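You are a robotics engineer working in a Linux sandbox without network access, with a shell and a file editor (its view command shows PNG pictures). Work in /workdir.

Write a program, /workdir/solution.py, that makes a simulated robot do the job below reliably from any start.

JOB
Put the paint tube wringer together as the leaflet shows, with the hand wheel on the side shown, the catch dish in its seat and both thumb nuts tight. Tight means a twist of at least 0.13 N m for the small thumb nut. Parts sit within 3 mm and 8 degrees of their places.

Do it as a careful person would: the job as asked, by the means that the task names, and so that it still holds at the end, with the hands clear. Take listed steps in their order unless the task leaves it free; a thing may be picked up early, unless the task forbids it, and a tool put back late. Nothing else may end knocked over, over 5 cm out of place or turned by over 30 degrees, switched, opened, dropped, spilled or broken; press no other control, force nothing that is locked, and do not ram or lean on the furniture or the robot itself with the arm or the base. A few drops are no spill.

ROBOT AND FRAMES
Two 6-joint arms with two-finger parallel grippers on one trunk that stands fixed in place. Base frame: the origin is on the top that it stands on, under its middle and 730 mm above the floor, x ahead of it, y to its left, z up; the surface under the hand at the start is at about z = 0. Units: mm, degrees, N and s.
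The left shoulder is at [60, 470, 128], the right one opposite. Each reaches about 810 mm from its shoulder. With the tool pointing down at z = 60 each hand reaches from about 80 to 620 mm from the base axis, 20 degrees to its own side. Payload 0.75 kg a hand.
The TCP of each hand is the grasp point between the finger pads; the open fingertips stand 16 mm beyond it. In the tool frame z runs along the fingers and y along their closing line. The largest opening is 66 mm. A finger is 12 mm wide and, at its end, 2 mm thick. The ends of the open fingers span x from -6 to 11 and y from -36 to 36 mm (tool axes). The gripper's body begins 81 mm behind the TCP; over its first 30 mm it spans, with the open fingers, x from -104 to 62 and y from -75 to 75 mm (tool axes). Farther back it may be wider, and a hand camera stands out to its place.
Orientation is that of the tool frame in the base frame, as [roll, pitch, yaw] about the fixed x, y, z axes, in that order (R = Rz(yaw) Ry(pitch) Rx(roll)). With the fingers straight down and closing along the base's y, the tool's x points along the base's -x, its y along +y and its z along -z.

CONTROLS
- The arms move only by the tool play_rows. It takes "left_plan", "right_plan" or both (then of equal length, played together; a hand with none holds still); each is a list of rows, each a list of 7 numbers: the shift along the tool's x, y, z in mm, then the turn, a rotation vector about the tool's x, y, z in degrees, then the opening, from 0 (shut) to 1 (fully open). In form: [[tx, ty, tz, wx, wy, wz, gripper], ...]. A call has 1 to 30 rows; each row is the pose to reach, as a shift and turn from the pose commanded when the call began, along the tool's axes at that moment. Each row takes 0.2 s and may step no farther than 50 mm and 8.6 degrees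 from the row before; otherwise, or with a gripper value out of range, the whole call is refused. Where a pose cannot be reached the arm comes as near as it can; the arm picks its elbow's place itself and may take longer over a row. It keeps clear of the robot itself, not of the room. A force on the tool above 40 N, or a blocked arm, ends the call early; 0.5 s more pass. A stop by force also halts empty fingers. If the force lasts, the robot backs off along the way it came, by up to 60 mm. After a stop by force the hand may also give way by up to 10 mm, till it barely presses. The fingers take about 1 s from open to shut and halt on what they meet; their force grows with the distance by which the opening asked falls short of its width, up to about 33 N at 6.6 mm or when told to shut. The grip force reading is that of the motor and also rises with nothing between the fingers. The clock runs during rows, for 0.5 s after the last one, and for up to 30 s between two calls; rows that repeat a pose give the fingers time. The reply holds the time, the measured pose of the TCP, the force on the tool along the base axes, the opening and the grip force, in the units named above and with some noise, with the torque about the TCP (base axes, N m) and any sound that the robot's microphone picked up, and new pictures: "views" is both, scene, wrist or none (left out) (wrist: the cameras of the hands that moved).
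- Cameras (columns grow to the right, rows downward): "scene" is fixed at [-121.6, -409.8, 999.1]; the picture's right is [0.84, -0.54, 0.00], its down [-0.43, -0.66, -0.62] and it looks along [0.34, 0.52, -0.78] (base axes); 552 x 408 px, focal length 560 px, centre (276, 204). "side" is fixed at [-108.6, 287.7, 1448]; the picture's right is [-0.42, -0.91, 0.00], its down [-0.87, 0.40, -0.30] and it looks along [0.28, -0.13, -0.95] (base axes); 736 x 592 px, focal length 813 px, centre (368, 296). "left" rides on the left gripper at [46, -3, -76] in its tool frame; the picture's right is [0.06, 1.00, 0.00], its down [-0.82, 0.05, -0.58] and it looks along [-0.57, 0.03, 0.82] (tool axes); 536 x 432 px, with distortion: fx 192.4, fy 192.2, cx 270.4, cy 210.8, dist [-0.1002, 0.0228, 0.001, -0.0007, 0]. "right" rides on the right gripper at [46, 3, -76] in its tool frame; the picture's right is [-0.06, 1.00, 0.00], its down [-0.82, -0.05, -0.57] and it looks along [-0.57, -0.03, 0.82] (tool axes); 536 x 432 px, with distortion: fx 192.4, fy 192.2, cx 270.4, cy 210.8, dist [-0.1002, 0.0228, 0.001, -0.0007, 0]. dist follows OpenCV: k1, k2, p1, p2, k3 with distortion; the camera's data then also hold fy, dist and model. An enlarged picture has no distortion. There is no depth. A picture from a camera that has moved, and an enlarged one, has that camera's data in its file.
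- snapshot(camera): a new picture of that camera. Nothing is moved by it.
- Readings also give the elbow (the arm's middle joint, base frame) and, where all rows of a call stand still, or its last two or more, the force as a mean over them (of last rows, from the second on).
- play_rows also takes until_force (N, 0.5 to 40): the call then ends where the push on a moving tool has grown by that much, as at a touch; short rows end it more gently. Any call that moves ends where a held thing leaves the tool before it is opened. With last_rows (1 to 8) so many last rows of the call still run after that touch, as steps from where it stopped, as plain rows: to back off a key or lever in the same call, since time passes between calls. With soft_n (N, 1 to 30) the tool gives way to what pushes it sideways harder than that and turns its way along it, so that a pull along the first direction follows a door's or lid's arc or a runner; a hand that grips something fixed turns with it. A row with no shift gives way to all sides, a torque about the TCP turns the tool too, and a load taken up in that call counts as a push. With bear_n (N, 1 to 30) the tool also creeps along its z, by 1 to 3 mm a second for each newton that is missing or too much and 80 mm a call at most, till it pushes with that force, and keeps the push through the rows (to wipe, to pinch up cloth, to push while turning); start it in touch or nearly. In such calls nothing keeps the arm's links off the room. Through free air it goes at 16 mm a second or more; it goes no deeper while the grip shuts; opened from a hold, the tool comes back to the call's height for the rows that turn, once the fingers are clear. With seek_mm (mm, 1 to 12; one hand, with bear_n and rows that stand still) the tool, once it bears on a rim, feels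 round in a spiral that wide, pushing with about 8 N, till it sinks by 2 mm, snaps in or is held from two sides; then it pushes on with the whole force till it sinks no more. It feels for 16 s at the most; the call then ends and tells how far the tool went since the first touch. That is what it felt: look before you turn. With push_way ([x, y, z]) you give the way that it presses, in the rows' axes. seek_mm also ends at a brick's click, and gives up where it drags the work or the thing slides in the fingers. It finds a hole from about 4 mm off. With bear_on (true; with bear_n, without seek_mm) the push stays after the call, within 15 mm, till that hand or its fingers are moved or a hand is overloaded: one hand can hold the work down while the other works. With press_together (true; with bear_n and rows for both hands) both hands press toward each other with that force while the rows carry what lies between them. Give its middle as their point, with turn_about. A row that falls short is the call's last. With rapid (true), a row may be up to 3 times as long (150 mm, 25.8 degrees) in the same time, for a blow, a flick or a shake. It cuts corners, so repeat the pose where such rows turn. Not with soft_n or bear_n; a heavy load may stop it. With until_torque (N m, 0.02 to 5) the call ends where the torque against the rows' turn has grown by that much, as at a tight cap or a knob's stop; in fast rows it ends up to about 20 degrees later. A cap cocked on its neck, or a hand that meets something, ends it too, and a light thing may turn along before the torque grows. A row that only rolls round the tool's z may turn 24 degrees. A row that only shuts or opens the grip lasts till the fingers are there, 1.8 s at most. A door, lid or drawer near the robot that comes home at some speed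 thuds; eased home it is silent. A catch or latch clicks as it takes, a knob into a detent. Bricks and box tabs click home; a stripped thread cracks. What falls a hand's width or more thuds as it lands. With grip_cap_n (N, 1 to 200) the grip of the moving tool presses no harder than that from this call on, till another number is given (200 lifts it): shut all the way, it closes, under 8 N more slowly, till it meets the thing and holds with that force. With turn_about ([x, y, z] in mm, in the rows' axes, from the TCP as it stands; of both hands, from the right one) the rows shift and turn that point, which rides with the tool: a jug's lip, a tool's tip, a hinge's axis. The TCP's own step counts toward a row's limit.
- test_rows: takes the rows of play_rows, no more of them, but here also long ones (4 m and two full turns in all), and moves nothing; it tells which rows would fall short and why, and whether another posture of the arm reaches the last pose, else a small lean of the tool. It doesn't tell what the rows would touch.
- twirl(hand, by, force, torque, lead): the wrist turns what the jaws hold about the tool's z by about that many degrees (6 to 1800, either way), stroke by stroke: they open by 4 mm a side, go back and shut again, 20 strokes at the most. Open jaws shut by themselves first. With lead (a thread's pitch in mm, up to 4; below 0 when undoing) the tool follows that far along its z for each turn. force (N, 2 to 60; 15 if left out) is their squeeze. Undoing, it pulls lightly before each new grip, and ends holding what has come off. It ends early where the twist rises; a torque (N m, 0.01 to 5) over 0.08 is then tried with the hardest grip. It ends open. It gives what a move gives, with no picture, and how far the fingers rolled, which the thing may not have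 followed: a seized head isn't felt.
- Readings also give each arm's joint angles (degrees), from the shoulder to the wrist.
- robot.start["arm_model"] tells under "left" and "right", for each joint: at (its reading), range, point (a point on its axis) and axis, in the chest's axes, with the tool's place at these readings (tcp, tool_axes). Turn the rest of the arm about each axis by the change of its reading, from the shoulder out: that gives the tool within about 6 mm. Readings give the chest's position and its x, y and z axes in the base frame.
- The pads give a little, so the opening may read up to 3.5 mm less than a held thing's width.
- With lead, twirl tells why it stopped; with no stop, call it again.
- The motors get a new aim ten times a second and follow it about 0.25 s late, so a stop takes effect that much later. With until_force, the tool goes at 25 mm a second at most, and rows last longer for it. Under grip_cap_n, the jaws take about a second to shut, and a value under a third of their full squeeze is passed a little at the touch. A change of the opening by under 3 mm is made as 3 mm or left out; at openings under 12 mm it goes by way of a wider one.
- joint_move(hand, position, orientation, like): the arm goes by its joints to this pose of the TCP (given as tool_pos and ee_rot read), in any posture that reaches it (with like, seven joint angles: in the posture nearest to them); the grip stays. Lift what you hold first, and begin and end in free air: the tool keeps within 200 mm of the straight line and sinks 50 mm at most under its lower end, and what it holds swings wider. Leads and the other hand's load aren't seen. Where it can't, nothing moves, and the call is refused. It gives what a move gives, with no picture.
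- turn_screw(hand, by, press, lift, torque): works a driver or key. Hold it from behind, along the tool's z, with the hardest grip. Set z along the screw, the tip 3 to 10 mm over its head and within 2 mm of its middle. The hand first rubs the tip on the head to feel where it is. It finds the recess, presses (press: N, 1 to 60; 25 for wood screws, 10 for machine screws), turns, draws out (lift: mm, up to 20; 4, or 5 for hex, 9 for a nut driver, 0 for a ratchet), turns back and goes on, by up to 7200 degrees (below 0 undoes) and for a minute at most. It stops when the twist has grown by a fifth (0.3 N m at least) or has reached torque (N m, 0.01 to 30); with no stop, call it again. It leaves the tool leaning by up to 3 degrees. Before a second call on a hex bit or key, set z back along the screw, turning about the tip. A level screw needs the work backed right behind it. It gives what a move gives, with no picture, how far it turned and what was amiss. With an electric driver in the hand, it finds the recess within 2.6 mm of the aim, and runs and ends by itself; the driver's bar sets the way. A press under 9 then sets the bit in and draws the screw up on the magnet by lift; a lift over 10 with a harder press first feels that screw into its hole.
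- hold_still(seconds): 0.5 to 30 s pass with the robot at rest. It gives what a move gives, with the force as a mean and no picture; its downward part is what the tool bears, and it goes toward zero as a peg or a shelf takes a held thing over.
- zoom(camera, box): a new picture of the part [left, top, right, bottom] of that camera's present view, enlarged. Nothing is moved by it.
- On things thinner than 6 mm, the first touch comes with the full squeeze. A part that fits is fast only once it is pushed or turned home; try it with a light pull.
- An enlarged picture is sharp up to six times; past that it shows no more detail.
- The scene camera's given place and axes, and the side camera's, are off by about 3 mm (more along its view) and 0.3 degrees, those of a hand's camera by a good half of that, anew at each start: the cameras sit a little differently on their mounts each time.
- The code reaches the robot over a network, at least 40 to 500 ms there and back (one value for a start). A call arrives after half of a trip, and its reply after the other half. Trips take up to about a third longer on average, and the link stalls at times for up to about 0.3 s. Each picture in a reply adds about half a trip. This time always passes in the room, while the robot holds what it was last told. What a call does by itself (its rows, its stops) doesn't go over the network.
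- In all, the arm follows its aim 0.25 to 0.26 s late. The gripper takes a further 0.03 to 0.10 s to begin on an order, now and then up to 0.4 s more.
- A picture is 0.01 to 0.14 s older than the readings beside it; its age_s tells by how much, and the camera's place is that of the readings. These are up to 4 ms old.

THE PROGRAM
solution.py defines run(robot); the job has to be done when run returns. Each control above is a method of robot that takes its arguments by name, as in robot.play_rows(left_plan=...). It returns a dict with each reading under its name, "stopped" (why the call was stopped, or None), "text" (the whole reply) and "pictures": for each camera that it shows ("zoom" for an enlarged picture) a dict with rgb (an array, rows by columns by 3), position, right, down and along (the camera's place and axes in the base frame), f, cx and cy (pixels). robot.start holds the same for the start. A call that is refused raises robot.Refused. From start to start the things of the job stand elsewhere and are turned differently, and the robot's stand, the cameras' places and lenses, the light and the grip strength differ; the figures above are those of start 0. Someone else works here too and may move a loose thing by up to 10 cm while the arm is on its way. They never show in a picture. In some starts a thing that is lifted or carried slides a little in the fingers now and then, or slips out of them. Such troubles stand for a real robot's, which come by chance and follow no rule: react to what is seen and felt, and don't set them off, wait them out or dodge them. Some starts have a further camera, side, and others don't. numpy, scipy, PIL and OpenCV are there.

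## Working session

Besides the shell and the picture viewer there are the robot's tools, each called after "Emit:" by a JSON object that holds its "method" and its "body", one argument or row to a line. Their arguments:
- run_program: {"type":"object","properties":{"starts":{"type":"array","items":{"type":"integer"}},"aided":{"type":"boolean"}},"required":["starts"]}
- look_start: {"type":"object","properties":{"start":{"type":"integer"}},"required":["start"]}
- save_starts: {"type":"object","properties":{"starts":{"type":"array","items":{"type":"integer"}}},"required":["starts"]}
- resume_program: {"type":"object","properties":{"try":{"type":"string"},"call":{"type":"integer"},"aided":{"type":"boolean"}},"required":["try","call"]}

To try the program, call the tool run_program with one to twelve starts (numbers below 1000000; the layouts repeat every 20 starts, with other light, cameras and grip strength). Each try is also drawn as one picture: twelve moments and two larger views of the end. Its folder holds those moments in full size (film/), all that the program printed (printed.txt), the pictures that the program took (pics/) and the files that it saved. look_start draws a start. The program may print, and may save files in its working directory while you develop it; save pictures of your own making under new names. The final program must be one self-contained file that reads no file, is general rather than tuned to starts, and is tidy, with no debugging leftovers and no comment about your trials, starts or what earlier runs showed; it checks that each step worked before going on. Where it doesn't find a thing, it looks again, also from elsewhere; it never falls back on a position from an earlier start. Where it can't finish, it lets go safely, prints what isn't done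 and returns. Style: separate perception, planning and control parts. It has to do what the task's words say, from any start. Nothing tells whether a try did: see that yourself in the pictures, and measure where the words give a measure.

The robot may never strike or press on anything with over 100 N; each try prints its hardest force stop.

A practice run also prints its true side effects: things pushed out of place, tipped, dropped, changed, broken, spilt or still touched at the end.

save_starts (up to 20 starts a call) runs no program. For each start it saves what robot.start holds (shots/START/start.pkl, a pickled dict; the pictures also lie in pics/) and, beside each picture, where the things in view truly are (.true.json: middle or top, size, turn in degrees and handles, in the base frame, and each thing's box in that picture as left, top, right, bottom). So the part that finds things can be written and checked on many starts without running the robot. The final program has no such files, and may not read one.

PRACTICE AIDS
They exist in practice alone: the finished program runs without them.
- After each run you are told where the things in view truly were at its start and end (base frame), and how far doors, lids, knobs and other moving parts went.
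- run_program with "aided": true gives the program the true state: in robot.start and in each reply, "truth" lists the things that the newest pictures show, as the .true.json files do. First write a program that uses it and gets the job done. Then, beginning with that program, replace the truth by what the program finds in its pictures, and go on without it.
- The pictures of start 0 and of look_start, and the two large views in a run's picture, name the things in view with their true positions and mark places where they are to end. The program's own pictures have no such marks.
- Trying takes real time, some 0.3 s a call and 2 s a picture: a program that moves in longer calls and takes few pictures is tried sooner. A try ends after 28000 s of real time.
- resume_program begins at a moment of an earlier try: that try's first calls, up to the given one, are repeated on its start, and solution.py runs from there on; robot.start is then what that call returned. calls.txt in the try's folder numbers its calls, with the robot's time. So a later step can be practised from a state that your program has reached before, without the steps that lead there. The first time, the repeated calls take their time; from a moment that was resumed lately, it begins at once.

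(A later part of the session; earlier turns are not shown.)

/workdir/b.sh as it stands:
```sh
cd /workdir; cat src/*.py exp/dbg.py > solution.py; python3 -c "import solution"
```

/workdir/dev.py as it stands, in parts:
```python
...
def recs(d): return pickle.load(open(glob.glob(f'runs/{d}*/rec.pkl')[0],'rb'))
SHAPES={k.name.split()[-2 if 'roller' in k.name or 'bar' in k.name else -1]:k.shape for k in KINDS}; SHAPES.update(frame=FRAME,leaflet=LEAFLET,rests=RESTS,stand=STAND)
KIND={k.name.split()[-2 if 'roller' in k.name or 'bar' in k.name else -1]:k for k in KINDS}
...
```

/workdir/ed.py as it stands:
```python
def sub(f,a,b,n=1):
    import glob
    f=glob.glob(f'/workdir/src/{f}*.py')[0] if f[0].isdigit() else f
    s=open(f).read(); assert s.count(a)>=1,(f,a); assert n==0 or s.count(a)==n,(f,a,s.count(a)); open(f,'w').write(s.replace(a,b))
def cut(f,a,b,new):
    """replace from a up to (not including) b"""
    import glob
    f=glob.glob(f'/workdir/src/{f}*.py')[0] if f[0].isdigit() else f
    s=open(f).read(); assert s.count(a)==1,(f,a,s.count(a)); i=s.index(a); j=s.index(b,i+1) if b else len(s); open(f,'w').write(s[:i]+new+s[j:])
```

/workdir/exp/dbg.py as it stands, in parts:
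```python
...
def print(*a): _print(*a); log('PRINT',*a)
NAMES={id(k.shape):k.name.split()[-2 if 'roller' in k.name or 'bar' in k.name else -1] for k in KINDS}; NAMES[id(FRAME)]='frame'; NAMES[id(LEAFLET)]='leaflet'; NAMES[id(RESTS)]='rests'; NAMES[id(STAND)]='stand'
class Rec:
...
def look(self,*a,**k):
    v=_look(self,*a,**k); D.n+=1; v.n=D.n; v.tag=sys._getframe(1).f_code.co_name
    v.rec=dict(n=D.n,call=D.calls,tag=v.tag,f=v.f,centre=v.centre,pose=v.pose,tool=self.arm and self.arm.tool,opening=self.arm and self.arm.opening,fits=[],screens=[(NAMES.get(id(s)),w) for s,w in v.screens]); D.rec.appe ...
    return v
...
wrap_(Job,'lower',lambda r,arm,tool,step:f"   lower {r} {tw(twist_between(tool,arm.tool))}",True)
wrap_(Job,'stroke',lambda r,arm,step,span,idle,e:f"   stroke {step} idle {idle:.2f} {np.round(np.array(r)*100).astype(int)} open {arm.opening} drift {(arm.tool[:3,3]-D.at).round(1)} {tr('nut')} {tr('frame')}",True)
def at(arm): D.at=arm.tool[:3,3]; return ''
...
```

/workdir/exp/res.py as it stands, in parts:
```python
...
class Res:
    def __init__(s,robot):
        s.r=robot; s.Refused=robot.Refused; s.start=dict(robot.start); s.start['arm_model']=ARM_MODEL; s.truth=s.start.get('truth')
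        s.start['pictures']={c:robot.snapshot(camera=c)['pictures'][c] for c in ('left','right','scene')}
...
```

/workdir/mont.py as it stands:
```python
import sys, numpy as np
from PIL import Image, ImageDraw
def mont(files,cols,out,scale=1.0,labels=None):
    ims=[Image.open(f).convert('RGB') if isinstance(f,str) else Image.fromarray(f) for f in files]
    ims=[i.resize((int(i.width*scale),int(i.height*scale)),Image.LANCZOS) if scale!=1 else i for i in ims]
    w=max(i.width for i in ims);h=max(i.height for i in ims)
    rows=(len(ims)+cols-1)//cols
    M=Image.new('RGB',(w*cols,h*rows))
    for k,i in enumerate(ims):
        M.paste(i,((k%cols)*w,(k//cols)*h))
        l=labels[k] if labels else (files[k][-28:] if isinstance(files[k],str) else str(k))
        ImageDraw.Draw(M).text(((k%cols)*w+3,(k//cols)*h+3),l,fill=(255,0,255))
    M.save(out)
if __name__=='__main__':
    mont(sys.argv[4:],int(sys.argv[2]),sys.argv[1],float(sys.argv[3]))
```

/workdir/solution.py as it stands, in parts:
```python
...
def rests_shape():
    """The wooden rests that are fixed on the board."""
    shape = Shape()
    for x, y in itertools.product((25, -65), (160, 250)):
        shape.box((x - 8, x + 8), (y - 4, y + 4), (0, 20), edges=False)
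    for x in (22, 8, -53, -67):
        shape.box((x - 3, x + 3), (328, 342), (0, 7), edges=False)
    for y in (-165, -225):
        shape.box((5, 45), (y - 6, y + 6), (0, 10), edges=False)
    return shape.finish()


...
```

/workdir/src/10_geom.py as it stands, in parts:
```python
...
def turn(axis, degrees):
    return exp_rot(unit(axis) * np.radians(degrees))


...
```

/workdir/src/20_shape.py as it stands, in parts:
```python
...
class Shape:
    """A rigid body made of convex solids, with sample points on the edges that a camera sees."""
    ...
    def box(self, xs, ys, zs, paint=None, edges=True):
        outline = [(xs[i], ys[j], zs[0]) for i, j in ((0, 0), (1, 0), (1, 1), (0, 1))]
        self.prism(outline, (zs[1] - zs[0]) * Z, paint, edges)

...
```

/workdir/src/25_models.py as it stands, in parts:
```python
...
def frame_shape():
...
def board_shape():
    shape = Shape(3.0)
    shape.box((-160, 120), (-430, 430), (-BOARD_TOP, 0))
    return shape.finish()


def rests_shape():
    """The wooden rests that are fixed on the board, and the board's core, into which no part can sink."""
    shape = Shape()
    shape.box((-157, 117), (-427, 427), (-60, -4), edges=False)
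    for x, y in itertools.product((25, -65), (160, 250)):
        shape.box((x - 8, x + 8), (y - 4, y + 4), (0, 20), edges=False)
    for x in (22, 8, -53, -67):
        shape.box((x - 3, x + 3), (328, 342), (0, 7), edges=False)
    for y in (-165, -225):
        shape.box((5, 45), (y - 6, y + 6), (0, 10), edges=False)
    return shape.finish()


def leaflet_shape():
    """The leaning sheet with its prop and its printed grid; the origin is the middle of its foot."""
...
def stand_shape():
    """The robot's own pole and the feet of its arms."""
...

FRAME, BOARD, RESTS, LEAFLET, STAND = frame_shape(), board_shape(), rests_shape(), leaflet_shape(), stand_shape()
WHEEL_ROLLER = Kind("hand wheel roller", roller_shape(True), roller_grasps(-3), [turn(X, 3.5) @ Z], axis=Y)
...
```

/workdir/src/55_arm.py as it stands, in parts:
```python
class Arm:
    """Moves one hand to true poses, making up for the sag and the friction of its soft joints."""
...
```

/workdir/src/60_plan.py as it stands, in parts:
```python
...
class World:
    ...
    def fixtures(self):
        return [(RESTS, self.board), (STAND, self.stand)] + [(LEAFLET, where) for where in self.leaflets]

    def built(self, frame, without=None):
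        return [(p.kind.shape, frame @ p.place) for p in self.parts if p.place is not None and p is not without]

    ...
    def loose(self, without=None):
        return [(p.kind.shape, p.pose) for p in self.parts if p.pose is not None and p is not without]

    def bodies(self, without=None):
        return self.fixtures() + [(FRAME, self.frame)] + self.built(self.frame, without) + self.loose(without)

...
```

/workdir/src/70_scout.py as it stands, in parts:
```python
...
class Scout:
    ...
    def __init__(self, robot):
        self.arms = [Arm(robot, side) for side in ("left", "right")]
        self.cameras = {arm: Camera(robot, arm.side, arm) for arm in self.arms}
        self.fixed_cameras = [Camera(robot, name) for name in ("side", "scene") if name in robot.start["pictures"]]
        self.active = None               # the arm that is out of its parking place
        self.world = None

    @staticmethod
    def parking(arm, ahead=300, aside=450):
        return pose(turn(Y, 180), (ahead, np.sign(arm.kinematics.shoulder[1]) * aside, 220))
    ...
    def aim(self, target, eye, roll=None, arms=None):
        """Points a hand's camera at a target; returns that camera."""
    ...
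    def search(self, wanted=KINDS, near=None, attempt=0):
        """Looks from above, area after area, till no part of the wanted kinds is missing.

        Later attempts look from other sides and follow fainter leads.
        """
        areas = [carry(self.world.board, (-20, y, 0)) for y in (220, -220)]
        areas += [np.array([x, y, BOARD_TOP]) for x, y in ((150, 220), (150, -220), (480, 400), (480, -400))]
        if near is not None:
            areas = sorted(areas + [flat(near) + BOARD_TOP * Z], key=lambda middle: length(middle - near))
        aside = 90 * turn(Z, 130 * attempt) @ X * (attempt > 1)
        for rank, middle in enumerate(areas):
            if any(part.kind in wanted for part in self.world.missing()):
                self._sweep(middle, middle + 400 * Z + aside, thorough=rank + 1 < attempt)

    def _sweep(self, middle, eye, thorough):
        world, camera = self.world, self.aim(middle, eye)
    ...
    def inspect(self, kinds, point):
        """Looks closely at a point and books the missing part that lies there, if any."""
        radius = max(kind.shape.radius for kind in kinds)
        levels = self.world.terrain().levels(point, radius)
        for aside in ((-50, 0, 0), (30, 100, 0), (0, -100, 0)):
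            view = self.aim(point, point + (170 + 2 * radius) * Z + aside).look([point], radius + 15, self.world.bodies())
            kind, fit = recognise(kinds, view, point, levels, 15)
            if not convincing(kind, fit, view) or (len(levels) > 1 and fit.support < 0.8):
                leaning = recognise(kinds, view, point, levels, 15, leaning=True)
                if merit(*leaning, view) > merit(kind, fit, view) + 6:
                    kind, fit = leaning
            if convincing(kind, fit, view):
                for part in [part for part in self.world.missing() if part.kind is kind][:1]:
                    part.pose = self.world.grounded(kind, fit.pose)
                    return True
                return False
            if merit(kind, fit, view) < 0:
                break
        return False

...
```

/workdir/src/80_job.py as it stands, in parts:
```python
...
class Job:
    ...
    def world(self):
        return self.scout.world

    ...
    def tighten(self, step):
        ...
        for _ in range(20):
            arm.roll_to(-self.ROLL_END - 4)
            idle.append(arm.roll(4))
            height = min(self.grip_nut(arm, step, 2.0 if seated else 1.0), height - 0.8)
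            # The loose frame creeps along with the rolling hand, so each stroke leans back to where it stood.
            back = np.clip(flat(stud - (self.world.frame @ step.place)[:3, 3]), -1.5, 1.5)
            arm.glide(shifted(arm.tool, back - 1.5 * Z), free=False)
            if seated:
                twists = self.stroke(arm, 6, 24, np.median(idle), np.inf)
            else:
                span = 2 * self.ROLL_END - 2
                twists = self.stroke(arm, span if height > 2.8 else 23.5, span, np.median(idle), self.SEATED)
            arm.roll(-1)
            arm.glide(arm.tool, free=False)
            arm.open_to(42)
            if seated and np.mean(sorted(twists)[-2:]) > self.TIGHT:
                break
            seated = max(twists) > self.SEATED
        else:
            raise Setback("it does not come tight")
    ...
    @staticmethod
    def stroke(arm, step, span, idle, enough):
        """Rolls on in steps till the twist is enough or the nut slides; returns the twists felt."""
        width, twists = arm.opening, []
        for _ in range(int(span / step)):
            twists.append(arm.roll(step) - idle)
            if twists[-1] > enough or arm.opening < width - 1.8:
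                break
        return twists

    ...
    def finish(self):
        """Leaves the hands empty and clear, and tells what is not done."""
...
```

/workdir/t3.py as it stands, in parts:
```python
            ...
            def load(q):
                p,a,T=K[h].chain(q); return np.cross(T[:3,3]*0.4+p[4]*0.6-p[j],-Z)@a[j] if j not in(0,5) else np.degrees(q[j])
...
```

```bash
cd /workdir && python3 - <<'EOF'
from ed import sub,cut
sub('25','''    """The wooden rests that are fixed on the board, and the board's core, into which no part can sink."""
    shape = Shape()
    shape.box((-157, 117), (-427, 427), (-60, -4), edges=False)
''','''    """The wooden rests that are fixed on the board."""
    shape = Shape()
''')
sub('25','''def rests_shape():''','''def core_shape():
    """What lies safely within and under the board, so that no part can reach into it."""
    shape = Shape()
    shape.box((-157, 117), (-427, 427), (-60, -4), edges=False)
    return shape.finish()


def rests_shape():''')
sub('25','FRAME, BOARD, RESTS, LEAFLET, STAND = frame_shape(), board_shape(), rests_shape(), leaflet_shape(), stand_shape()',
'FRAME, BOARD, CORE, RESTS = frame_shape(), board_shape(), core_shape(), rests_shape()\nLEAFLET, STAND = leaflet_shape(), stand_shape()')
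sub('60','''        return self.fixtures() + [(FRAME, self.frame)] + self.built(self.frame, without) + self.loose(without)''',
'''        parts = self.built(self.frame, without) + self.loose(without)
        return self.fixtures() + [(CORE, self.board), (FRAME, self.frame)] + parts''')
sub('70','''        self.world = None

''','''        self.world = None
        self.bearing = 0.0               # each search looks at the parts from another side

''')
sub('70','''thorough=rank + 1 < attempt)
''','''thorough=rank + 1 < attempt)
        self.bearing += 130
''')
sub('70','''            view = self.aim(point, point + (170 + 2 * radius) * Z + aside).look([point], radius + 15, self.world.bodies())
''','''            eye = point + (170 + 2 * radius) * Z + turn(Z, self.bearing) @ aside
            view = self.aim(point, eye).look([point], radius + 15, self.world.bodies())
''')
sub('exp/dbg.py',"NAMES[id(STAND)]='stand'","NAMES[id(STAND)]='stand'; NAMES[id(CORE)]='core'")
sub('dev.py',"stand=STAND)","stand=STAND,core=CORE)")
EOF
sh b.sh; grep -hE "stroke 6" runs/024*/log.txt | cut -c1-200; grep -B12 -A22 "left the tool; the" runs/024_start98/log.txt | cut -c1-170 | head -50
```

```text
 396   593    stroke 6 idle 0.13 [20 26 31 29] open 24.9 drift [ 0.7 -0.2 -0.4] [([343.0, 60.0, 95.0], 176.0)] [([333.0, 105.0, 56.0], -90.0)] (4s/7.3)
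 605   833    stroke 6 idle 0.13 [34 25 15 13] open 24.7 drift [ 0.7  0.5 -0.9] [([344.0, 62.0, 95.0], 176.0), ([376.0, 152.0, 95.0], -131.0)] [([334.0, 107.0, 56.0], -90.0)] (4s/7.5)
 362   589    stroke 6 idle 0.08 [19 28 23 19] open 25.0 drift [ 1.2  0.5 -1. ] [([344.0, 110.0, 95.0], -28.0)] [([334.0, 155.0, 56.0], -90.0)] (4s/6.9)
 538   807    stroke 6 idle 0.10 [12 25 29 28] open 24.6 drift [ 0.9 -1.2 -0.2] [([344.0, 110.0, 95.0], -27.0), ([376.0, 200.0, 95.0], -179.0)] [([334.0, 155.0, 56.0], -90.0)] (4s/8.1)
 417   796    stroke 6 idle 0.12 [16 14  4 32] open 24.2 drift [ 0.9 -2.3 -0.1] [([343.0, 10.0, 95.0], -79.0)] [([333.0, 55.0, 56.0], -91.0)] (5s/9.0)
 619  1129    stroke 6 idle 0.12 [30 19 14 11] open 24.3 drift [ 0.9  1.1 -0.6] [([343.0, 11.0, 95.0], -79.0), ([375.0, 101.0, 95.0], 45.0)] [([333.0, 56.0, 56.0], -90.0)] (5s/8.4)
 559  1014    stroke 6 idle 0.12 [21 27 30 17] open 25.0 drift [1.8 1.2 0.1] [([342.0, 11.0, 95.0], -69.0)] [([333.0, 56.0, 56.0], -91.0)] (5s/9.4)
 763  1312    stroke 6 idle 0.13 [13 21 29 31] open 24.6 drift [ 0.8 -0.3 -0.4] [([377.0, 100.0, 95.0], -7.0), ([342.0, 12.0, 95.0], -70.0)] [([334.0, 57.0, 56.0], -92.0)] (5s/11.1)
 407   781      . 98 sight_built nut [-0.3 -0.2 -1.6] [ 0.4 -1.   0. ] 0.73 w0.71 n132 m50
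 407   781     built thumb nut [-0.3 -0.2 -1.6] [ 0.5 -1.   0. ]
 410   787     settle [0.3 0.5 0.4] [ 0.1  0.1 -0. ] elbow 41 (6s/2.4)
 411   789     shut 24.7 (2s/1.4)
 412   790    nut height 0.0 left (9s/7.1)
 417   796    stroke 6 idle 0.12 [16 14  4 32] open 24.2 drift [ 0.9 -2.3 -0.1] [([343.0, 10.0, 95.0], -79.0)] [([333.0, 55.0, 56.0], -91.0)] (5s/9.0)
 422   805 DONE thumb nut frame [356.3  50.4  12. ] [ 0.  0. -1.] (325s/361.1)
 422   805 == thumb nut left final=True cost 0 open 42 [221.7 -43.6  31.1] [179.   1. 107.] -> [373.4  94.7 114.5] [180.   0. 129.] (0s/0.5)
 424   812      . 99 sight_loose nut [ 0.8 -1.8  0.3] [-2.5  0.2 -0.8] 0.81 w0.79 n131 m67
 426   817     settle [-0.6 -0.3  0.7] [-0.1 -0.1  0.1] elbow 54 (0s/0.0)
 428   822     settle [-0.3 -0.1 -0.7] [-0.   0.   0.2] elbow 55 (2s/0.9)
 429   823     shut 24.2 (2s/1.3)
 430   826   ! play_rows stopped in row 9 (left hand): the held thing left the tool; the commanded pose is now the measured one
 430   826 PRINT thumb nut: the left arm stopped: stopped in row 9 (left hand): the held thing left the tool; the commanded pose is now the measured one
 437   839      . 100 sight_frame None [-0.7 -0.2  0.8] [-0.4  0.4  0.3] 0.81 w0.78 n482
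 437   839      . 100 sight_frame None [-0.6 -0.2  0.8] [-0.4  0.4  0.2] 0.81 w0.78 n482
 437   839      . 100 sight_frame None [-0.  -0.1 -0.2] [-0.1  0.1 -0.1] 0.82 w0.79 n482
 439   843      . 101 sight_frame None [-0.8  0.4  0. ] [-0.6  0.6  0. ] 0.87 w0.81 n256
 439   843      . 101 sight_frame None [-0.8  0.4  0. ] [-0.6  0.6  0. ] 0.87 w0.81 n256
 439   843      . 101 sight_frame None [-0.  -0.1 -0.2] [-0.2  0.1 -0. ] 0.87 w0.84 n257
 440   843      . 102 sight_built nut [-2.1 -3.5 -1.6] [ 2.5 -1.  -0. ] 0.14 w0.09 n133 m-69
 445   848   leads 103 [222. -44.  12.] 2 nut38@225,-49 nut-57@235,-236 2.2s
 447   856    rec 107 thumb nut  [225. -49.  18.] [12.] -> [224.8 -48.9  19.7] [ 0. -2. -0.] 0.77 w0.73 m51 1.5s
 447   856 SEARCH missing [] (13s/10.6)
 447   856 == thumb nut left final=True cost 1 open 42 [224.6 -49.5  31.2] [178.   0. 110.] -> [373.4  94.7 114.5] [180.   0. 129.] (0s/0.4)
 449   863      . 108 sight_loose nut [ 0.1 -0.1  0. ] [-2.7  0.7 -1.1] 0.78 w0.75 n130 m60
 451   868     settle [-0.  -0.4 -0.2] [-0.1 -0.1  0. ] elbow 51 (0s/0.0)
 452   870     settle [ 0.1  0.2 -0.2] [0.1 0.  0.1] elbow 53 (0s/0.0)
 453   872     shut 24.3 (2s/1.1)
 455   875      . 109 sight_held nut [ 0.7 -0.1  0.6] [ 0.2  3.3 -0. ] 0.77 w0.74 n95 m45
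 455   875      . 109 sight_held nut [ 0.2 -0.2  0.8] [ 0.5 -0.5  0. ] 0.80 w0.76 n95 m48
 457   880      . 110 sight_held nut [-0.3  0.1  0.5] [-0.4 -0.6  0. ] 0.77 w0.75 n95 m46
 457   880      . 110 sight_held nut [-0.3  0.1  0.6] [-0.6 -0.6  0. ] 0.76 w0.72 n95 m44
 458   880      . 111 sight_frame None [-0.8  0.4 -0.1] [-0.4  0.6  0.4] 0.80 w0.78 n331
 458   880      . 111 sight_frame None [-0.8  0.4 -0. ] [-0.4  0.5  0.4] 0.81 w0.78 n331
 458   880      . 111 sight_frame None [-0.1 -0.1 -0.3] [-0.1  0.1 -0.1] 0.80 w0.78 n332
```

Emit:
{"method": "run_program", "body": {
  "starts": [82,83,85,86,87,115],
  "aided": true
}}

```text
start 82: the program ran to its end; ended at 1294 s after 713 calls; force stops 0; side effects: none; picture: runs/025_start82/film.png
truly, at the start (base frame, mm): hand wheel roller middle [187.0, 90.0, 19.0], turned 30.0 degrees; plain roller middle [385.0, 310.0, 30.0], turned -90.0 degrees; bearing block middle [454.0, 345.0, 22.0], turned -179.0 degrees; bearing block middle [204.0, 274.0, 22.0], turned 154.0 degrees; bridge bar middle [385.0, -90.0, 26.0], turned -90.0 degrees; catch dish middle [271.0, -170.0, 21.0], turned 157.0 degrees; small thumb nut middle [202.0, -31.0, 19.0], turned -5.0 degrees; small thumb nut middle [260.0, -301.0, 19.0], turned -101.0 degrees; wringer frame middle [334.0, 105.0, 56.0], turned -90.0 degrees; tube wringer board middle [340.0, 105.0, 15.0], turned -90.0 degrees; tube wringer leaflet middle [606.0, 68.0, 133.0], turned -89.0 degrees
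truly, at the end (base frame, mm): hand wheel roller middle [360.0, 97.0, 36.0], turned -90.0 degrees; plain roller middle [361.0, 104.0, 56.0], turned -90.0 degrees; bearing block middle [361.0, 149.0, 69.0], turned -90.0 degrees; bearing block middle [359.0, 60.0, 69.0], turned -90.0 degrees; bridge bar middle [360.0, 104.0, 84.0], turned -90.0 degrees; catch dish middle [303.0, 105.0, 28.0], turned -44.0 degrees; small thumb nut middle [376.0, 150.0, 95.0], turned -155.0 degrees; small thumb nut middle [344.0, 60.0, 95.0], turned 127.0 degrees; wringer frame middle [334.0, 105.0, 56.0], turned -90.0 degrees; tube wringer board middle [340.0, 105.0, 15.0], turned -90.0 degrees
thumb nut: the left arm stopped: stopped in row 9 (left hand): the held thing left the tool; the commanded pose is now the measured one
catch dish: the catch dish is not where it was
The wringer is together and both nuts are tight.

start 83: the program ran to its end; ended at 1061 s after 617 calls; force stops 0; side effects: none; picture: runs/025_start83/film.png
truly, at the start (base frame, mm): hand wheel roller middle [249.0, 304.0, 25.0], turned -151.0 degrees; plain roller middle [385.0, 260.0, 30.0], turned -90.0 degrees; bearing block middle [423.0, 395.0, 22.0], turned -92.0 degrees; bearing block middle [209.0, 119.0, 22.0], turned -11.0 degrees; bridge bar middle [385.0, -140.0, 26.0], turned -90.0 degrees; catch dish middle [220.0, -180.0, 21.0], turned -165.0 degrees; small thumb nut middle [216.0, -259.0, 19.0], turned 157.0 degrees; small thumb nut middle [306.0, -216.0, 19.0], turned -151.0 degrees; wringer frame middle [334.0, 55.0, 56.0], turned -90.0 degrees; tube wringer board middle [340.0, 55.0, 15.0], turned -90.0 degrees; tube wringer leaflet middle [598.0, 39.0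, 133.0], turned -91.0 degrees
truly, at the end (base frame, mm): hand wheel roller middle [358.0, 46.0, 36.0], turned -91.0 degrees; plain roller middle [359.0, 55.0, 56.0], turned -91.0 degrees; bearing block middle [357.0, 11.0, 69.0], turned 88.0 degrees; bridge bar middle [358.0, 56.0, 84.0], turned -91.0 degrees; catch dish middle [301.0, 57.0, 28.0], turned 112.0 degrees; small thumb nut middle [341.0, 11.0, 95.0], turned 134.0 degrees; small thumb nut middle [375.0, 101.0, 95.0], turned 60.0 degrees; wringer frame middle [332.0, 57.0, 56.0], turned -91.0 degrees
The wringer is together and both nuts are tight.

start 85: the program ran to its end; ended at 1065 s after 693 calls; force stops 0; side effects: none; picture: runs/025_start85/film.png
truly, at the start (base frame, mm): hand wheel roller middle [320.0, 257.0, 25.0], turned -94.0 degrees; plain roller middle [384.0, 310.0, 30.0], turned -90.0 degrees; bearing block middle [252.0, 217.0, 22.0], turned 123.0 degrees; bearing block middle [477.0, 380.0, 22.0], turned -145.0 degrees; bridge bar middle [385.0, -90.0, 26.0], turned -90.0 degrees; catch dish middle [281.0, -49.0, 21.0], turned -105.0 degrees; small thumb nut middle [280.0, -286.0, 19.0], turned -40.0 degrees; small thumb nut middle [296.0, -158.0, 19.0], turned 38.0 degrees; wringer frame middle [334.0, 105.0, 56.0], turned -90.0 degrees; tube wringer board middle [340.0, 105.0, 15.0], turned -90.0 degrees; tube wringer leaflet middle [617.0, 113.0, 133.0], turned -90.0 degrees
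truly, at the end (base frame, mm): hand wheel roller middle [359.0, 99.0, 36.0], turned -90.0 degrees; plain roller middle [359.0, 106.0, 56.0], turned -90.0 degrees; bearing block middle [359.0, 61.0, 69.0], turned 90.0 degrees; bearing block middle [359.0, 151.0, 69.0], turned -90.0 degrees; bridge bar middle [359.0, 107.0, 84.0], turned -90.0 degrees; catch dish middle [303.0, 106.0, 28.0], turned -35.0 degrees; small thumb nut middle [343.0, 62.0, 95.0], turned 167.0 degrees; small thumb nut middle [375.0, 152.0, 95.0], turned 132.0 degrees; wringer frame middle [333.0, 107.0, 56.0], turned -90.0 degrees; tube wringer board middle [340.0, 106.0, 15.0], turned -90.0 degrees
The wringer is together and both nuts are tight.

start 86: the program ran to its end; ended at 939 s after 624 calls; force stops 0; side effects: none; picture: runs/025_start86/film.png
truly, at the start (base frame, mm): hand wheel roller middle [293.0, 172.0, 25.0], turned -38.0 degrees; plain roller middle [384.0, 260.0, 30.0], turned -90.0 degrees; bearing block middle [393.0, 355.0, 22.0], turned -103.0 degrees; bearing block middle [407.0, 457.0, 22.0], turned -13.0 degrees; bridge bar middle [385.0, -140.0, 26.0], turned -90.0 degrees; catch dish middle [452.0, -311.0, 21.0], turned 175.0 degrees; small thumb nut middle [211.0, -302.0, 19.0], turned -39.0 degrees; small thumb nut middle [449.0, -169.0, 19.0], turned -179.0 degrees; wringer frame middle [334.0, 55.0, 56.0], turned -90.0 degrees; tube wringer board middle [340.0, 55.0, 15.0], turned -90.0 degrees; tube wringer leaflet middle [613.0, 86.0, 133.0], turned -89.0 degrees
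truly, at the end (base frame, mm): hand wheel roller middle [358.0, 49.0, 36.0], turned -91.0 degrees; plain roller middle [358.0, 57.0, 56.0], turned -91.0 degrees; bearing block middle [357.0, 12.0, 69.0], turned -91.0 degrees; bearing block middle [359.0, 102.0, 69.0], turned -91.0 degrees; bridge bar middle [358.0, 58.0, 84.0], turned -91.0 degrees; catch dish middle [301.0, 58.0, 28.0], turned 164.0 degrees; small thumb nut middle [341.0, 13.0, 95.0], turned -67.0 degrees; small thumb nut middle [375.0, 102.0, 95.0], turned 48.0 degrees; wringer frame middle [332.0, 58.0, 56.0], turned -91.0 degrees
The wringer is together and both nuts are tight.

start 87: the program ran to its end; ended at 1467 s after 872 calls; force stops 1, the hardest at 55 N; side effects: none; picture: runs/025_start87/film.png
truly, at the start (base frame, mm): hand wheel roller middle [254.0, 131.0, 25.0], turned -44.0 degrees; plain roller middle [385.0, 160.0, 30.0], turned -90.0 degrees; bearing block middle [232.0, 37.0, 22.0], turned 3.0 degrees; bearing block middle [454.0, 285.0, 22.0], turned -66.0 degrees; bridge bar middle [385.0, -240.0, 26.0], turned -90.0 degrees; catch dish middle [211.0, -411.0, 21.0], turned 8.0 degrees; small thumb nut middle [273.0, -415.0, 19.0], turned -8.0 degrees; small thumb nut middle [211.0, -87.0, 19.0], turned -105.0 degrees; wringer frame middle [334.0, -45.0, 56.0], turned -90.0 degrees; tube wringer board middle [340.0, -45.0, 15.0], turned -90.0 degrees; tube wringer leaflet middle [611.0, -112.0, 133.0], turned -90.0 degrees
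truly, at the end (base frame, mm): hand wheel roller middle [360.0, -52.0, 36.0], turned -91.0 degrees; plain roller middle [361.0, -44.0, 56.0], turned -91.0 degrees; bearing block middle [360.0, -89.0, 69.0], turned -91.0 degrees; bridge bar middle [361.0, -42.0, 84.0], turned -90.0 degrees; catch dish middle [207.0, -412.0, 21.0], turned 1.0 degrees; small thumb nut middle [344.0, -88.0, 95.0], turned -5.0 degrees; small thumb nut middle [377.0, 2.0, 95.0], turned -162.0 degrees
catch dish: the fingers do not get round it
catch dish: the right arm has no free way
catch dish: the fingers do not get round it
catch dish: the fingers do not get round it
catch dish: the right arm has no free way
catch dish: the fingers do not get round it
catch dish: the fingers do not get round it
catch dish: the right arm stopped: stopped in row 3 (right hand): the force on the tool passed its limit at 55 N (the readings are from after the stop); the commanded pose is now the measured one
catch dish: the fingers do not get round it
Giving up: the catch dish could not be fitted
Not done: catch dish

start 115: the program ran to its end; ended at 1318 s after 901 calls; force stops 0; side effects: none; picture: runs/025_start115/film.png
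truly, at the start (base frame, mm): hand wheel roller middle [96.0, 197.0, 13.0], turned 88.0 degrees; plain roller middle [384.0, 360.0, 30.0], turned -90.0 degrees; bearing block middle [311.0, 518.0, 22.0], turned -84.0 degrees; bearing block middle [392.0, 540.0, 22.0], turned -14.0 degrees; bridge bar middle [385.0, -40.0, 26.0], turned -90.0 degrees; catch dish middle [211.0, 283.0, 21.0], turned -39.0 degrees; small thumb nut middle [365.0, -225.0, 19.0], turned 117.0 degrees; small thumb nut middle [241.0, 27.0, 19.0], turned 168.0 degrees; wringer frame middle [334.0, 155.0, 56.0], turned -90.0 degrees; tube wringer board middle [340.0, 155.0, 15.0], turned -90.0 degrees; tube wringer leaflet middle [602.0, 104.0, 133.0], turned -90.0 degrees
truly, at the end (base frame, mm): hand wheel roller middle [359.0, 146.0, 36.0], turned -90.0 degrees; plain roller middle [360.0, 155.0, 56.0], turned -90.0 degrees; bearing block middle [360.0, 110.0, 69.0], turned -90.0 degrees; bearing block middle [359.0, 200.0, 69.0], turned -90.0 degrees; bridge bar middle [360.0, 155.0, 84.0], turned -89.0 degrees; catch dish middle [303.0, 155.0, 28.0], turned 11.0 degrees; small thumb nut middle [344.0, 110.0, 95.0], turned -22.0 degrees; small thumb nut middle [375.0, 201.0, 95.0], turned 162.0 degrees; wringer frame middle [334.0, 155.0, 56.0], turned -90.0 degrees; tube wringer board middle [340.0, 155.0, 15.0], turned -90.0 degrees
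thumb nut: it does not come tight
The wringer is together and both nuts are tight.
```

```bash
cd /workdir; grep -A45 -m1 "== catch dish" runs/025_start87/log.txt | grep -v sight_frame | cut -c1-200; grep -E "== catch|force" runs/025_start87/log.txt | cut -c1-200;  grep -E "CAL" runs/025_start87/log.txt | cut -c1-200
```

```text
 606  1035 == catch dish right final=True cost 10 open 64 [ 202.6 -412.2   35.8] [-180.    8.  -80.] -> [294.8 -45.2  43.2] [-180.    7. -179.] (0s/0.5)
 609  1045      . 121 sight_loose dish [ 0.6 -1.4  0.5] [0.4 0.1 0. ] 0.90 w0.83 n158 m106
 621  1057     settle [-0.7  2.  20.5] [-0.5  0.3 -1.3] elbow 139 (9s/6.1)
 628  1064     settle [-4.5  3.4 43.7] [-0.8  1.2 -2.4] elbow 138 (6s/4.0)
 628  1064 PRINT catch dish: the fingers do not get round it
 637  1077      . 124 sight_built dish [-1.3 -0.6  0.2] [ 0.2 -1.9  0. ] 0.48 w0.40 n140 m-73
 637  1077 PRINT catch dish: the right arm has no free way
 646  1091      . 127 sight_built dish [-3.1 -1.4 -5.1] [ 0.4 -1.8  0. ] 0.60 w0.51 n150 m-17
 651  1097   leads 128 [ 203. -415.   12.] 9 dish105@200,-418 dish10@294,-416 dish-53@381,-503 dish-55@133,-507 dish-71@135,-446 dish-122@327,-370 dish-135@166,-489 dish-136@166,-466 12.6s
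 653  1114    rec 132 catch dish  [ 200. -418.   35.] [ 0. 12.] -> [ 203.5 -415.    22.4] [0. 0. 0.] 0.95 w0.93 m143 0.2s
 653  1114 SEARCH missing [] (23s/28.5)
 653  1114 == catch dish right final=True cost 10 open 64 [ 204.1 -415.9   35.8] [-180.    7.  120.] -> [296.1 -45.5  43.2] [180.   8. 180.] (0s/0.4)
 655  1118      . 133 sight_loose dish [-0.1  1.3  0.7] [-0.8 -0.5  0. ] 0.90 w0.84 n158 m102
 667  1130     settle [-4.7 -4.5 27.3] [ 2.9  0.9 -0.3] elbow 138 (10s/6.3)
 674  1137     settle [-10.  -9.  56.] [ 4.2  2.  -0.4] elbow 137 (6s/3.6)
 674  1137 PRINT catch dish: the fingers do not get round it
 683  1150      . 136 sight_built dish [-1.6 -1.7  0. ] [ 1.5 -0.8 -0. ] 0.46 w0.39 n140 m-77
 689  1156   leads 137 [331. 173.  12.] 0  0.9s
 695  1163   leads 141 [ 333. -267.   12.] 1 dish95@204,-414 0.8s
 697  1167    rec 145 catch dish  [ 204. -414.   21.] [ 0. 12.] -> [ 205.  -413.    22.1] [-0.  0. -0.] 0.93 w0.86 m99 0.2s
 697  1167 SEARCH missing [] (17s/16.3)
 697  1167 == catch dish right final=True cost 9 open 64 [ 205.7 -412.2   35.8] [-180.    7. -130.] -> [296.1 -45.5  43.2] [180.   8. 180.] (0s/0.4)
 699  1169      . 146 sight_loose dish [-0.6  0.2  0.7] [ 0.   0.1 -0. ] 0.92 w0.85 n159 m97
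 713  1195     settle [-40.8 162.6 117. ] [  3.    0.  -20.5] elbow 115 (16s/8.6)
 721  1216     settle [-40.9 164.  116.6] [  2.9  -0.1 -20.6] elbow 118 (9s/5.4)
 721  1216 PRINT catch dish: the fingers do not get round it
 725  1222 PRINT catch dish: the right arm has no free way
 606  1035 == catch dish right final=True cost 10 open 64 [ 202.6 -412.2   35.8] [-180.    8.  -80.] -> [294.8 -45.2  43.2] [-180.    7. -179.] (0s/0.5)
 653  1114 == catch dish right final=True cost 10 open 64 [ 204.1 -415.9   35.8] [-180.    7.  120.] -> [296.1 -45.5  43.2] [180.   8. 180.] (0s/0.4)
 697  1167 == catch dish right final=True cost 9 open 64 [ 205.7 -412.2   35.8] [-180.    7. -130.] -> [296.1 -45.5  43.2] [180.   8. 180.] (0s/0.4)
 741  1258 == catch dish right final=True cost 10 open 64 [ 203.4 -415.9   35.9] [180.   7. 120.] -> [296.1 -43.6  43.2] [180.   7. 180.] (0s/0.4)
 785  1323 == catch dish right final=True cost 8 open 64 [ 205.  -414.    36.2] [-179.    7. -180.] -> [296.1 -43.6  43.2] [180.   7. 180.] (0s/0.4)
 824  1400 == catch dish right final=True cost 10 open 64 [ 203.3 -412.4   35.8] [180.   7. -80.] -> [296.1 -43.6  43.2] [180.   7. 180.] (0s/0.5)
 839  1418   ! play_rows stops so far: 1, the hardest at 55 N | stopped in row 3 (right hand): the force on the tool passed its limit at 55 N (the readings are from after the stop); the commanded pose
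 839  1418 PRINT catch dish: the right arm stopped: stopped in row 3 (right hand): the force on the tool passed its limit at 55 N (the readings are from after the stop); the commanded pose is now the 
 846  1430 == catch dish right final=True cost 10 open 64 [ 203.2 -413.4   35.8] [-180.    8.  -80.] -> [296.1 -43.6  43.2] [180.   7. 180.] (0s/0.5)
  18    41 CAL left 6 [ 0.1  0.   0.   0.3  0.  -0.2  0.1 -0.  -0.3 -0.1 -1.3 -0.5  0.  -0.1  0.4  0.  -0.7 -0.5  0.  -0.1 -0.5 -0. ] frame [351.7 -46.8  12. ] [0. 0. 0.] (36s/27.4)
  34    88 CAL right 6 [-0.3  0.1 -0.2  0.9 -0.  -1.1 -0.  -0.  -0.4 -0.2 -1.  -0.4 -0.2 -0.2  0.2 -0.  -0.8  0.9 -0.  -0.5 -0.3 -0.1] frame [351.7 -46.8  12. ] [0. 0. 0.] (47s/33.5)
```

```bash
cd /workdir && grep -E "stroke|nut height|PRINT" runs/025_start115/log.txt | sed -E 's/\[\(\[3[0-9.]+, [0-9.]+, 5[67].0\], [-0-9.]+\)\].*//; s/\([0-9]+s.*//; s/^ +[0-9]+ +[0-9]+ +//' | paste - - | cut -c1-200
```

```text
nut height 7.2 left 	stroke 330.0 idle 0.09 [3] open 24.9 drift [-0.2 -0.2 -1.4] [([344.0, 110.0, 100.0], 24.0)] 
nut height 6.2 left 	stroke 330.0 idle 0.07 [5] open 24.9 drift [-0.1 -0.1 -1.2] [([344.0, 110.0, 99.0], 55.0)] 
nut height 5.3 left 	stroke 330.0 idle 0.09 [3] open 24.9 drift [-0.3 -0.3 -1.3] [([344.0, 110.0, 98.0], 87.0)] 
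nut height 4.3 left 	stroke 330.0 idle 0.09 [3] open 24.6 drift [ 0.1 -0.4 -1.5] [([344.0, 110.0, 97.0], 123.0)] 
nut height 3.5 left 	stroke 330.0 idle 0.09 [5] open 24.3 drift [-0.3 -0.  -1.3] [([344.0, 110.0, 96.0], 156.0)] 
nut height 2.7 left 	stroke 23.5 idle 0.09 [-2  4  5  2  2  4  1  5  6  4  4  5  3  0] open 24.3 drift [ 0.3 -0.2 -1.1] [([344.0, 110.0, 96.0], -172.0)] 
nut height 1.7 left 	stroke 23.5 idle 0.09 [ 5  4  4  3  6  6  4  4 27] open 24.6 drift [-0.1  0.3 -0.6] [([344.0, 110.0, 95.0], -21.0)] 
nut height 1.2 left 	stroke 6 idle 0.09 [24 15  9  6] open 24.6 drift [ 0.2 -1.2 -1.2] [([344.0, 110.0, 95.0], -22.0)] 
nut height 1.1 left 	stroke 6 idle 0.09 [22 14  9  9] open 24.9 drift [ 0.4  0.3 -1.2] [([344.0, 110.0, 95.0], -23.0)] 
nut height 1.1 left 	stroke 6 idle 0.09 [26 16 11  8] open 24.9 drift [ 0.6  0.1 -0.6] [([344.0, 110.0, 95.0], -23.0)] 
nut height 6.9 left 	stroke 330.0 idle 0.08 [3] open 24.3 drift [ 0.4 -0.1 -1.5] [([344.0, 110.0, 95.0], -23.0), ([376.0, 200.0, 100.0], -134.0)] 
nut height 5.3 left 	stroke 330.0 idle 0.10 [4] open 24.6 drift [-0.4 -0.3 -1.5] [([344.0, 110.0, 95.0], -23.0), ([376.0, 200.0, 99.0], -103.0)] 
nut height 4.9 left 	stroke 330.0 idle 0.12 [5] open 24.6 drift [-0.3 -0.4 -1. ] [([344.0, 110.0, 95.0], -23.0), ([376.0, 200.0, 98.0], -71.0)] 
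nut height 3.8 left 	stroke 330.0 idle 0.13 [-2] open 24.3 drift [ 0.5 -0.  -1.3] [([344.0, 110.0, 95.0], -23.0), ([376.0, 200.0, 97.0], -41.0)] 
nut height 3.0 left 	stroke 330.0 idle 0.12 [2] open 24.6 drift [-0.9 -0.4 -1.2] [([344.0, 110.0, 95.0], -23.0), ([376.0, 200.0, 96.0], -10.0)] 
nut height 2.0 left 	stroke 23.5 idle 0.12 [ 1  3  2  2  0  0 -2  1  1 -1  4  3  4 -1] open 24.3 drift [ 0.1 -0.1 -1.2] [([344.0, 110.0, 95.0], -23.0), ([376.0, 200.0, 96.0], 21.0)] 
nut height 0.7 left 	stroke 23.5 idle 0.11 [ 3  2  0  2 -5  0  3  5 21] open 24.9 drift [-0.2  1.3 -1. ] [([344.0, 110.0, 95.0], -23.0), ([376.0, 200.0, 95.0], 177.0)] 
nut height 0.7 left 	stroke 6 idle 0.11 [ 8  3 -4 18] open 24.6 drift [ 0.8  0.4 -0.7] [([344.0, 110.0, 95.0], -23.0), ([376.0, 200.0, 95.0], 177.0)] 
nut height 0.8 left 	stroke 6 idle 0.11 [12  9 -2 17] open 24.3 drift [ 0.6 -0.3 -0.9] [([344.0, 110.0, 95.0], -23.0), ([376.0, 200.0, 95.0], 176.0)] 
nut height 0.5 left 	stroke 6 idle 0.11 [16  8  1 19] open 24.3 drift [ 0.5 -0.5 -1. ] [([344.0, 110.0, 95.0], -23.0), ([376.0, 200.0, 95.0], 176.0)] 
nut height 0.9 left 	stroke 6 idle 0.11 [14 13  1 18] open 24.3 drift [ 0.4 -0.6 -1. ] [([344.0, 110.0, 95.0], -23.0), ([376.0, 200.0, 95.0], 176.0)] 
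nut height 0.7 left 	stroke 6 idle 0.11 [12 13 -3 15] open 24.3 drift [ 0.2  0.4 -1.1] [([344.0, 110.0, 95.0], -23.0), ([376.0, 200.0, 95.0], 175.0)] 
nut height 0.7 left 	stroke 6 idle 0.11 [16  7  2 11] open 24.6 drift [ 0.9  0.3 -1. ] [([344.0, 110.0, 95.0], -23.0), ([376.0, 200.0, 95.0], 175.0)] 
nut height 0.7 left 	stroke 6 idle 0.11 [11 11 -2 14] open 24.3 drift [ 0.2 -0.1 -0.9] [([344.0, 110.0, 95.0], -23.0), ([376.0, 200.0, 95.0], 175.0)] 
nut height 0.4 left 	stroke 6 idle 0.11 [21 11  5 18] open 24.6 drift [ 0.5  0.4 -1. ] [([344.0, 110.0, 95.0], -23.0), ([376.0, 200.0, 95.0], 175.0)] 
nut height 0.8 left 	stroke 6 idle 0.11 [ 8  7  7 11] open 24.6 drift [ 0.2  1.2 -1.2] [([344.0, 110.0, 95.0], -23.0), ([376.0, 200.0, 95.0], 175.0)] 
nut height 0.6 left 	stroke 23.5 idle 0.11 [14] open 24.3 drift [-0.1  0.2 -1. ] [([344.0, 110.0, 95.0], -23.0), ([376.0, 200.0, 95.0], 175.0)] 
nut height 0.7 left 	stroke 6 idle 0.11 [18 18  4 14] open 24.6 drift [ 1.   0.9 -0.9] [([344.0, 110.0, 95.0], -23.0), ([376.0, 200.0, 95.0], 174.0)] 
nut height 0.3 left 	stroke 6 idle 0.11 [15  5  8 17] open 24.3 drift [ 0.1 -0.  -1.4] [([344.0, 110.0, 95.0], -23.0), ([376.0, 200.0, 95.0], 174.0)] 
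nut height 0.5 left 	stroke 6 idle 0.11 [11  8  3  9] open 24.6 drift [ 0.7  0.5 -1. ] [([344.0, 110.0, 95.0], -23.0), ([376.0, 200.0, 95.0], 174.0)] 
PRINT thumb nut: it does not come tight	nut height 1.2 left 
stroke 6 idle 0.12 [10  7  5 15] open 24.6 drift [ 0.3  1.  -1.6] [([344.0, 110.0, 95.0], -23.0), ([376.0, 200.0, 95.0], 174.0)] 	nut height 0.6 left 
stroke 6 idle 0.12 [15  7  3 10] open 24.6 drift [ 0.5  1.3 -1.4] [([344.0, 110.0, 95.0], -23.0), ([376.0, 200.0, 95.0], 174.0)] 	nut height 0.7 left 
stroke 6 idle 0.12 [15 10  2 15] open 24.6 drift [ 0.3  0.9 -1.2] [([344.0, 110.0, 95.0], -23.0), ([376.0, 200.0, 95.0], 174.0)] 	nut height 0.7 left 
stroke 6 idle 0.12 [ 2 10 -2  8] open 24.6 drift [ 0.3  0.6 -0.9] [([344.0, 110.0, 95.0], -23.0), ([376.0, 200.0, 95.0], 174.0)] 	nut height 0.8 left 
stroke 23.5 idle 0.12 [10  6  2] open 21.0 drift [-5.7 -7.4 -1.6] [([344.0, 110.0, 95.0], -23.0), ([376.0, 200.0, 95.0], 174.0)] 	nut height 0.4 left 
stroke 23.5 idle 0.12 [-1 20] open 24.9 drift [-0.6 -2.  -1.1] [([344.0, 110.0, 95.0], -23.0), ([376.0, 201.0, 95.0], 164.0)] 	nut height 0.1 left 
stroke 6 idle 0.12 [21 14  9  6] open 24.9 drift [ 0.8  1.8 -1.1] [([344.0, 110.0, 95.0], -23.0), ([376.0, 201.0, 95.0], 163.0)] 	nut height 0.6 left 
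stroke 6 idle 0.12 [12 31 20  8] open 24.6 drift [ 1.3 -3.6 -0.4] [([344.0, 110.0, 95.0], -22.0), ([375.0, 201.0, 95.0], 162.0)] 	PRINT The wringer is together and both nuts are tight.
```

```bash
cd /workdir && python3 - <<'EOF'
from ed import sub,cut
sub('80',"twists = self.stroke(arm, 6, 24, np.median(idle), np.inf)","twists = self.stroke(arm, 5, 40, np.median(idle), self.TIGHT, 3)")
sub('80',"span, np.median(idle), self.SEATED)","span, np.median(idle), self.SEATED, 1)")
sub('80','''def stroke(arm, step, span, idle, enough):
        """Rolls on in steps till the twist is enough or the nut slides; returns the twists felt."""''',
'''def stroke(arm, step, span, idle, enough, times):
        """Rolls on in steps till the twist has been enough so many times; returns the twists felt."""''')
sub('80',"if twists[-1] > enough or arm.opening","if np.sum(np.array(twists) > enough) >= times or arm.opening")
sub('exp/dbg.py',"lambda r,arm,step,span,idle,e:","lambda r,arm,step,span,idle,*e:")
import pickle
s=pickle.load(open('shots/7/start.pkl','rb'))
print(s['arm_model']['right']['range'],s['arm_model']['right']['at'],s['right_joint angles'])
from dev import *
class R: start=s
a=Arm(R,'right'); print(np.degrees(a.q),a.kinematics.links,a.kinematics.shoulder)
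EOF
grep -A6 -m1 "== hand wheel" runs/024_start98/log.txt | cut -c1-170; cat runs/02[145]*/log.txt | grep -oE "settle.*elbow (1[23][0-9])" | sort -k9 | awk '{print $NF, $0}' | sort -n | tail -24 | cut -c1-90
```

```text
[[-175.0, 175.0], [-104.0, 70.0], [0.0, 0.0], [2.0, 178.0], [-175.0, 175.0], [-105.0, 126.0], [-175.0, 175.0]] [37.08, -5.53, 0.0, 79.77, -0.01, 106.96, 36.95] [37.1, -5.5, 0.0, 79.8, 0.0, 107.0, 36.9]
[ 37.06   5.64  68.58  -0.02 106.92  36.95] [305.91 300.06 199.74] [  60. -470.  128.]
  73   201 == hand wheel roller left final=True cost 13 open 36 [128.5 323.5  23.5] [-170.    3.   59.] -> [356.9  45.1  47. ] [180.   0.  90.] (0s/0.3)
  75   208      . 41 sight_loose wheel [ 0.2  0.7 -0.1] [-1.1  0.6  0.1] 0.85 w0.78 n199 m270
  78   214     settle [0.8 0.1 0.1] [ 0.2 -0.2 -0.1] elbow 138 (1s/0.8)
  83   223     settle [ 0.3  0.1 -0.1] [-0.1 -0.2 -0. ] elbow 141 (6s/3.0)
  84   225     shut 18.9 (2s/1.1)
  86   228      . 42 sight_held wheel [ 0.1 -0.   0.1] [0.  0.3 0.2] 0.83 w0.75 n162 m214
  86   228      . 42 sight_held wheel [ 0.1 -0.   0.2] [-0.   0.3  0.2] 0.83 w0.75 n162 m214
130 settle [ 0.  -0.1  1. ] [-0.1 -0.1  0.2] elbow 130
131 settle [-1.1 -0.4 -0.4] [ 0.   0.1 -0.1] elbow 131
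132 settle [ 0.1 -0.   0.1] [0.2 0.1 0. ] elbow 132
132 settle [ 0.5 -0.2  1. ] [ 0.2  0.  -0.1] elbow 132
132 settle [ 0.7 -0.  -0.3] [-0.1 -0.4  0. ] elbow 132
132 settle [-0.7  0.2 -0. ] [ 0.2  0.  -0.2] elbow 132
133 settle [ 0.  -0.2 -0.4] [-0.2  0.1 -0.1] elbow 133
133 settle [-0.9  0.   0.3] [ 0.   0.1 -0.1] elbow 133
133 settle [-0.9  0.2 -1. ] [ 0.   0.1 -0.1] elbow 133
133 settle [0.5 0.4 0.6] [ 0.1 -0.2 -0. ] elbow 133
134 settle [-0.5  0.1 -0. ] [ 0.  -0.1 -0.3] elbow 134
135 settle [ 0.1  0.1 -0.1] [ 0. -0. -0.] elbow 135
137 settle [-0.7  0.  -0.4] [ 0.1  0.2 -0. ] elbow 137
137 settle [-10.  -9.  56.] [ 4.2  2.  -0.4] elbow 137
138 settle [-1.4 11.3 26.4] [ 0.2  0.3 -1.2] elbow 138
138 settle [-20.5 -19.5  47.8] [ 4.5  3.3 10.1] elbow 138
138 settle [-4.5  3.4 43.7] [-0.8  1.2 -2.4] elbow 138
138 settle [-4.7 -4.5 27.3] [ 2.9  0.9 -0.3] elbow 138
138 settle [-5.2 16.3 47.8] [ 0.5  0.8 -2.1] elbow 138
138 settle [0.8 0.1 0.1] [ 0.2 -0.2 -0.1] elbow 138
139 settle [  7.5  19.6 -24.1] [ -8.1   2.7 -25.5] elbow 139
139 settle [ 0.2 -0.6  0.1] [ 0.   0.  -0.1] elbow 139
139 settle [-0.7  2.  20.5] [-0.5  0.3 -1.3] elbow 139
139 settle [-28.3 -29.9  65.4] [ 5.4  4.6 13.9] elbow 139
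```

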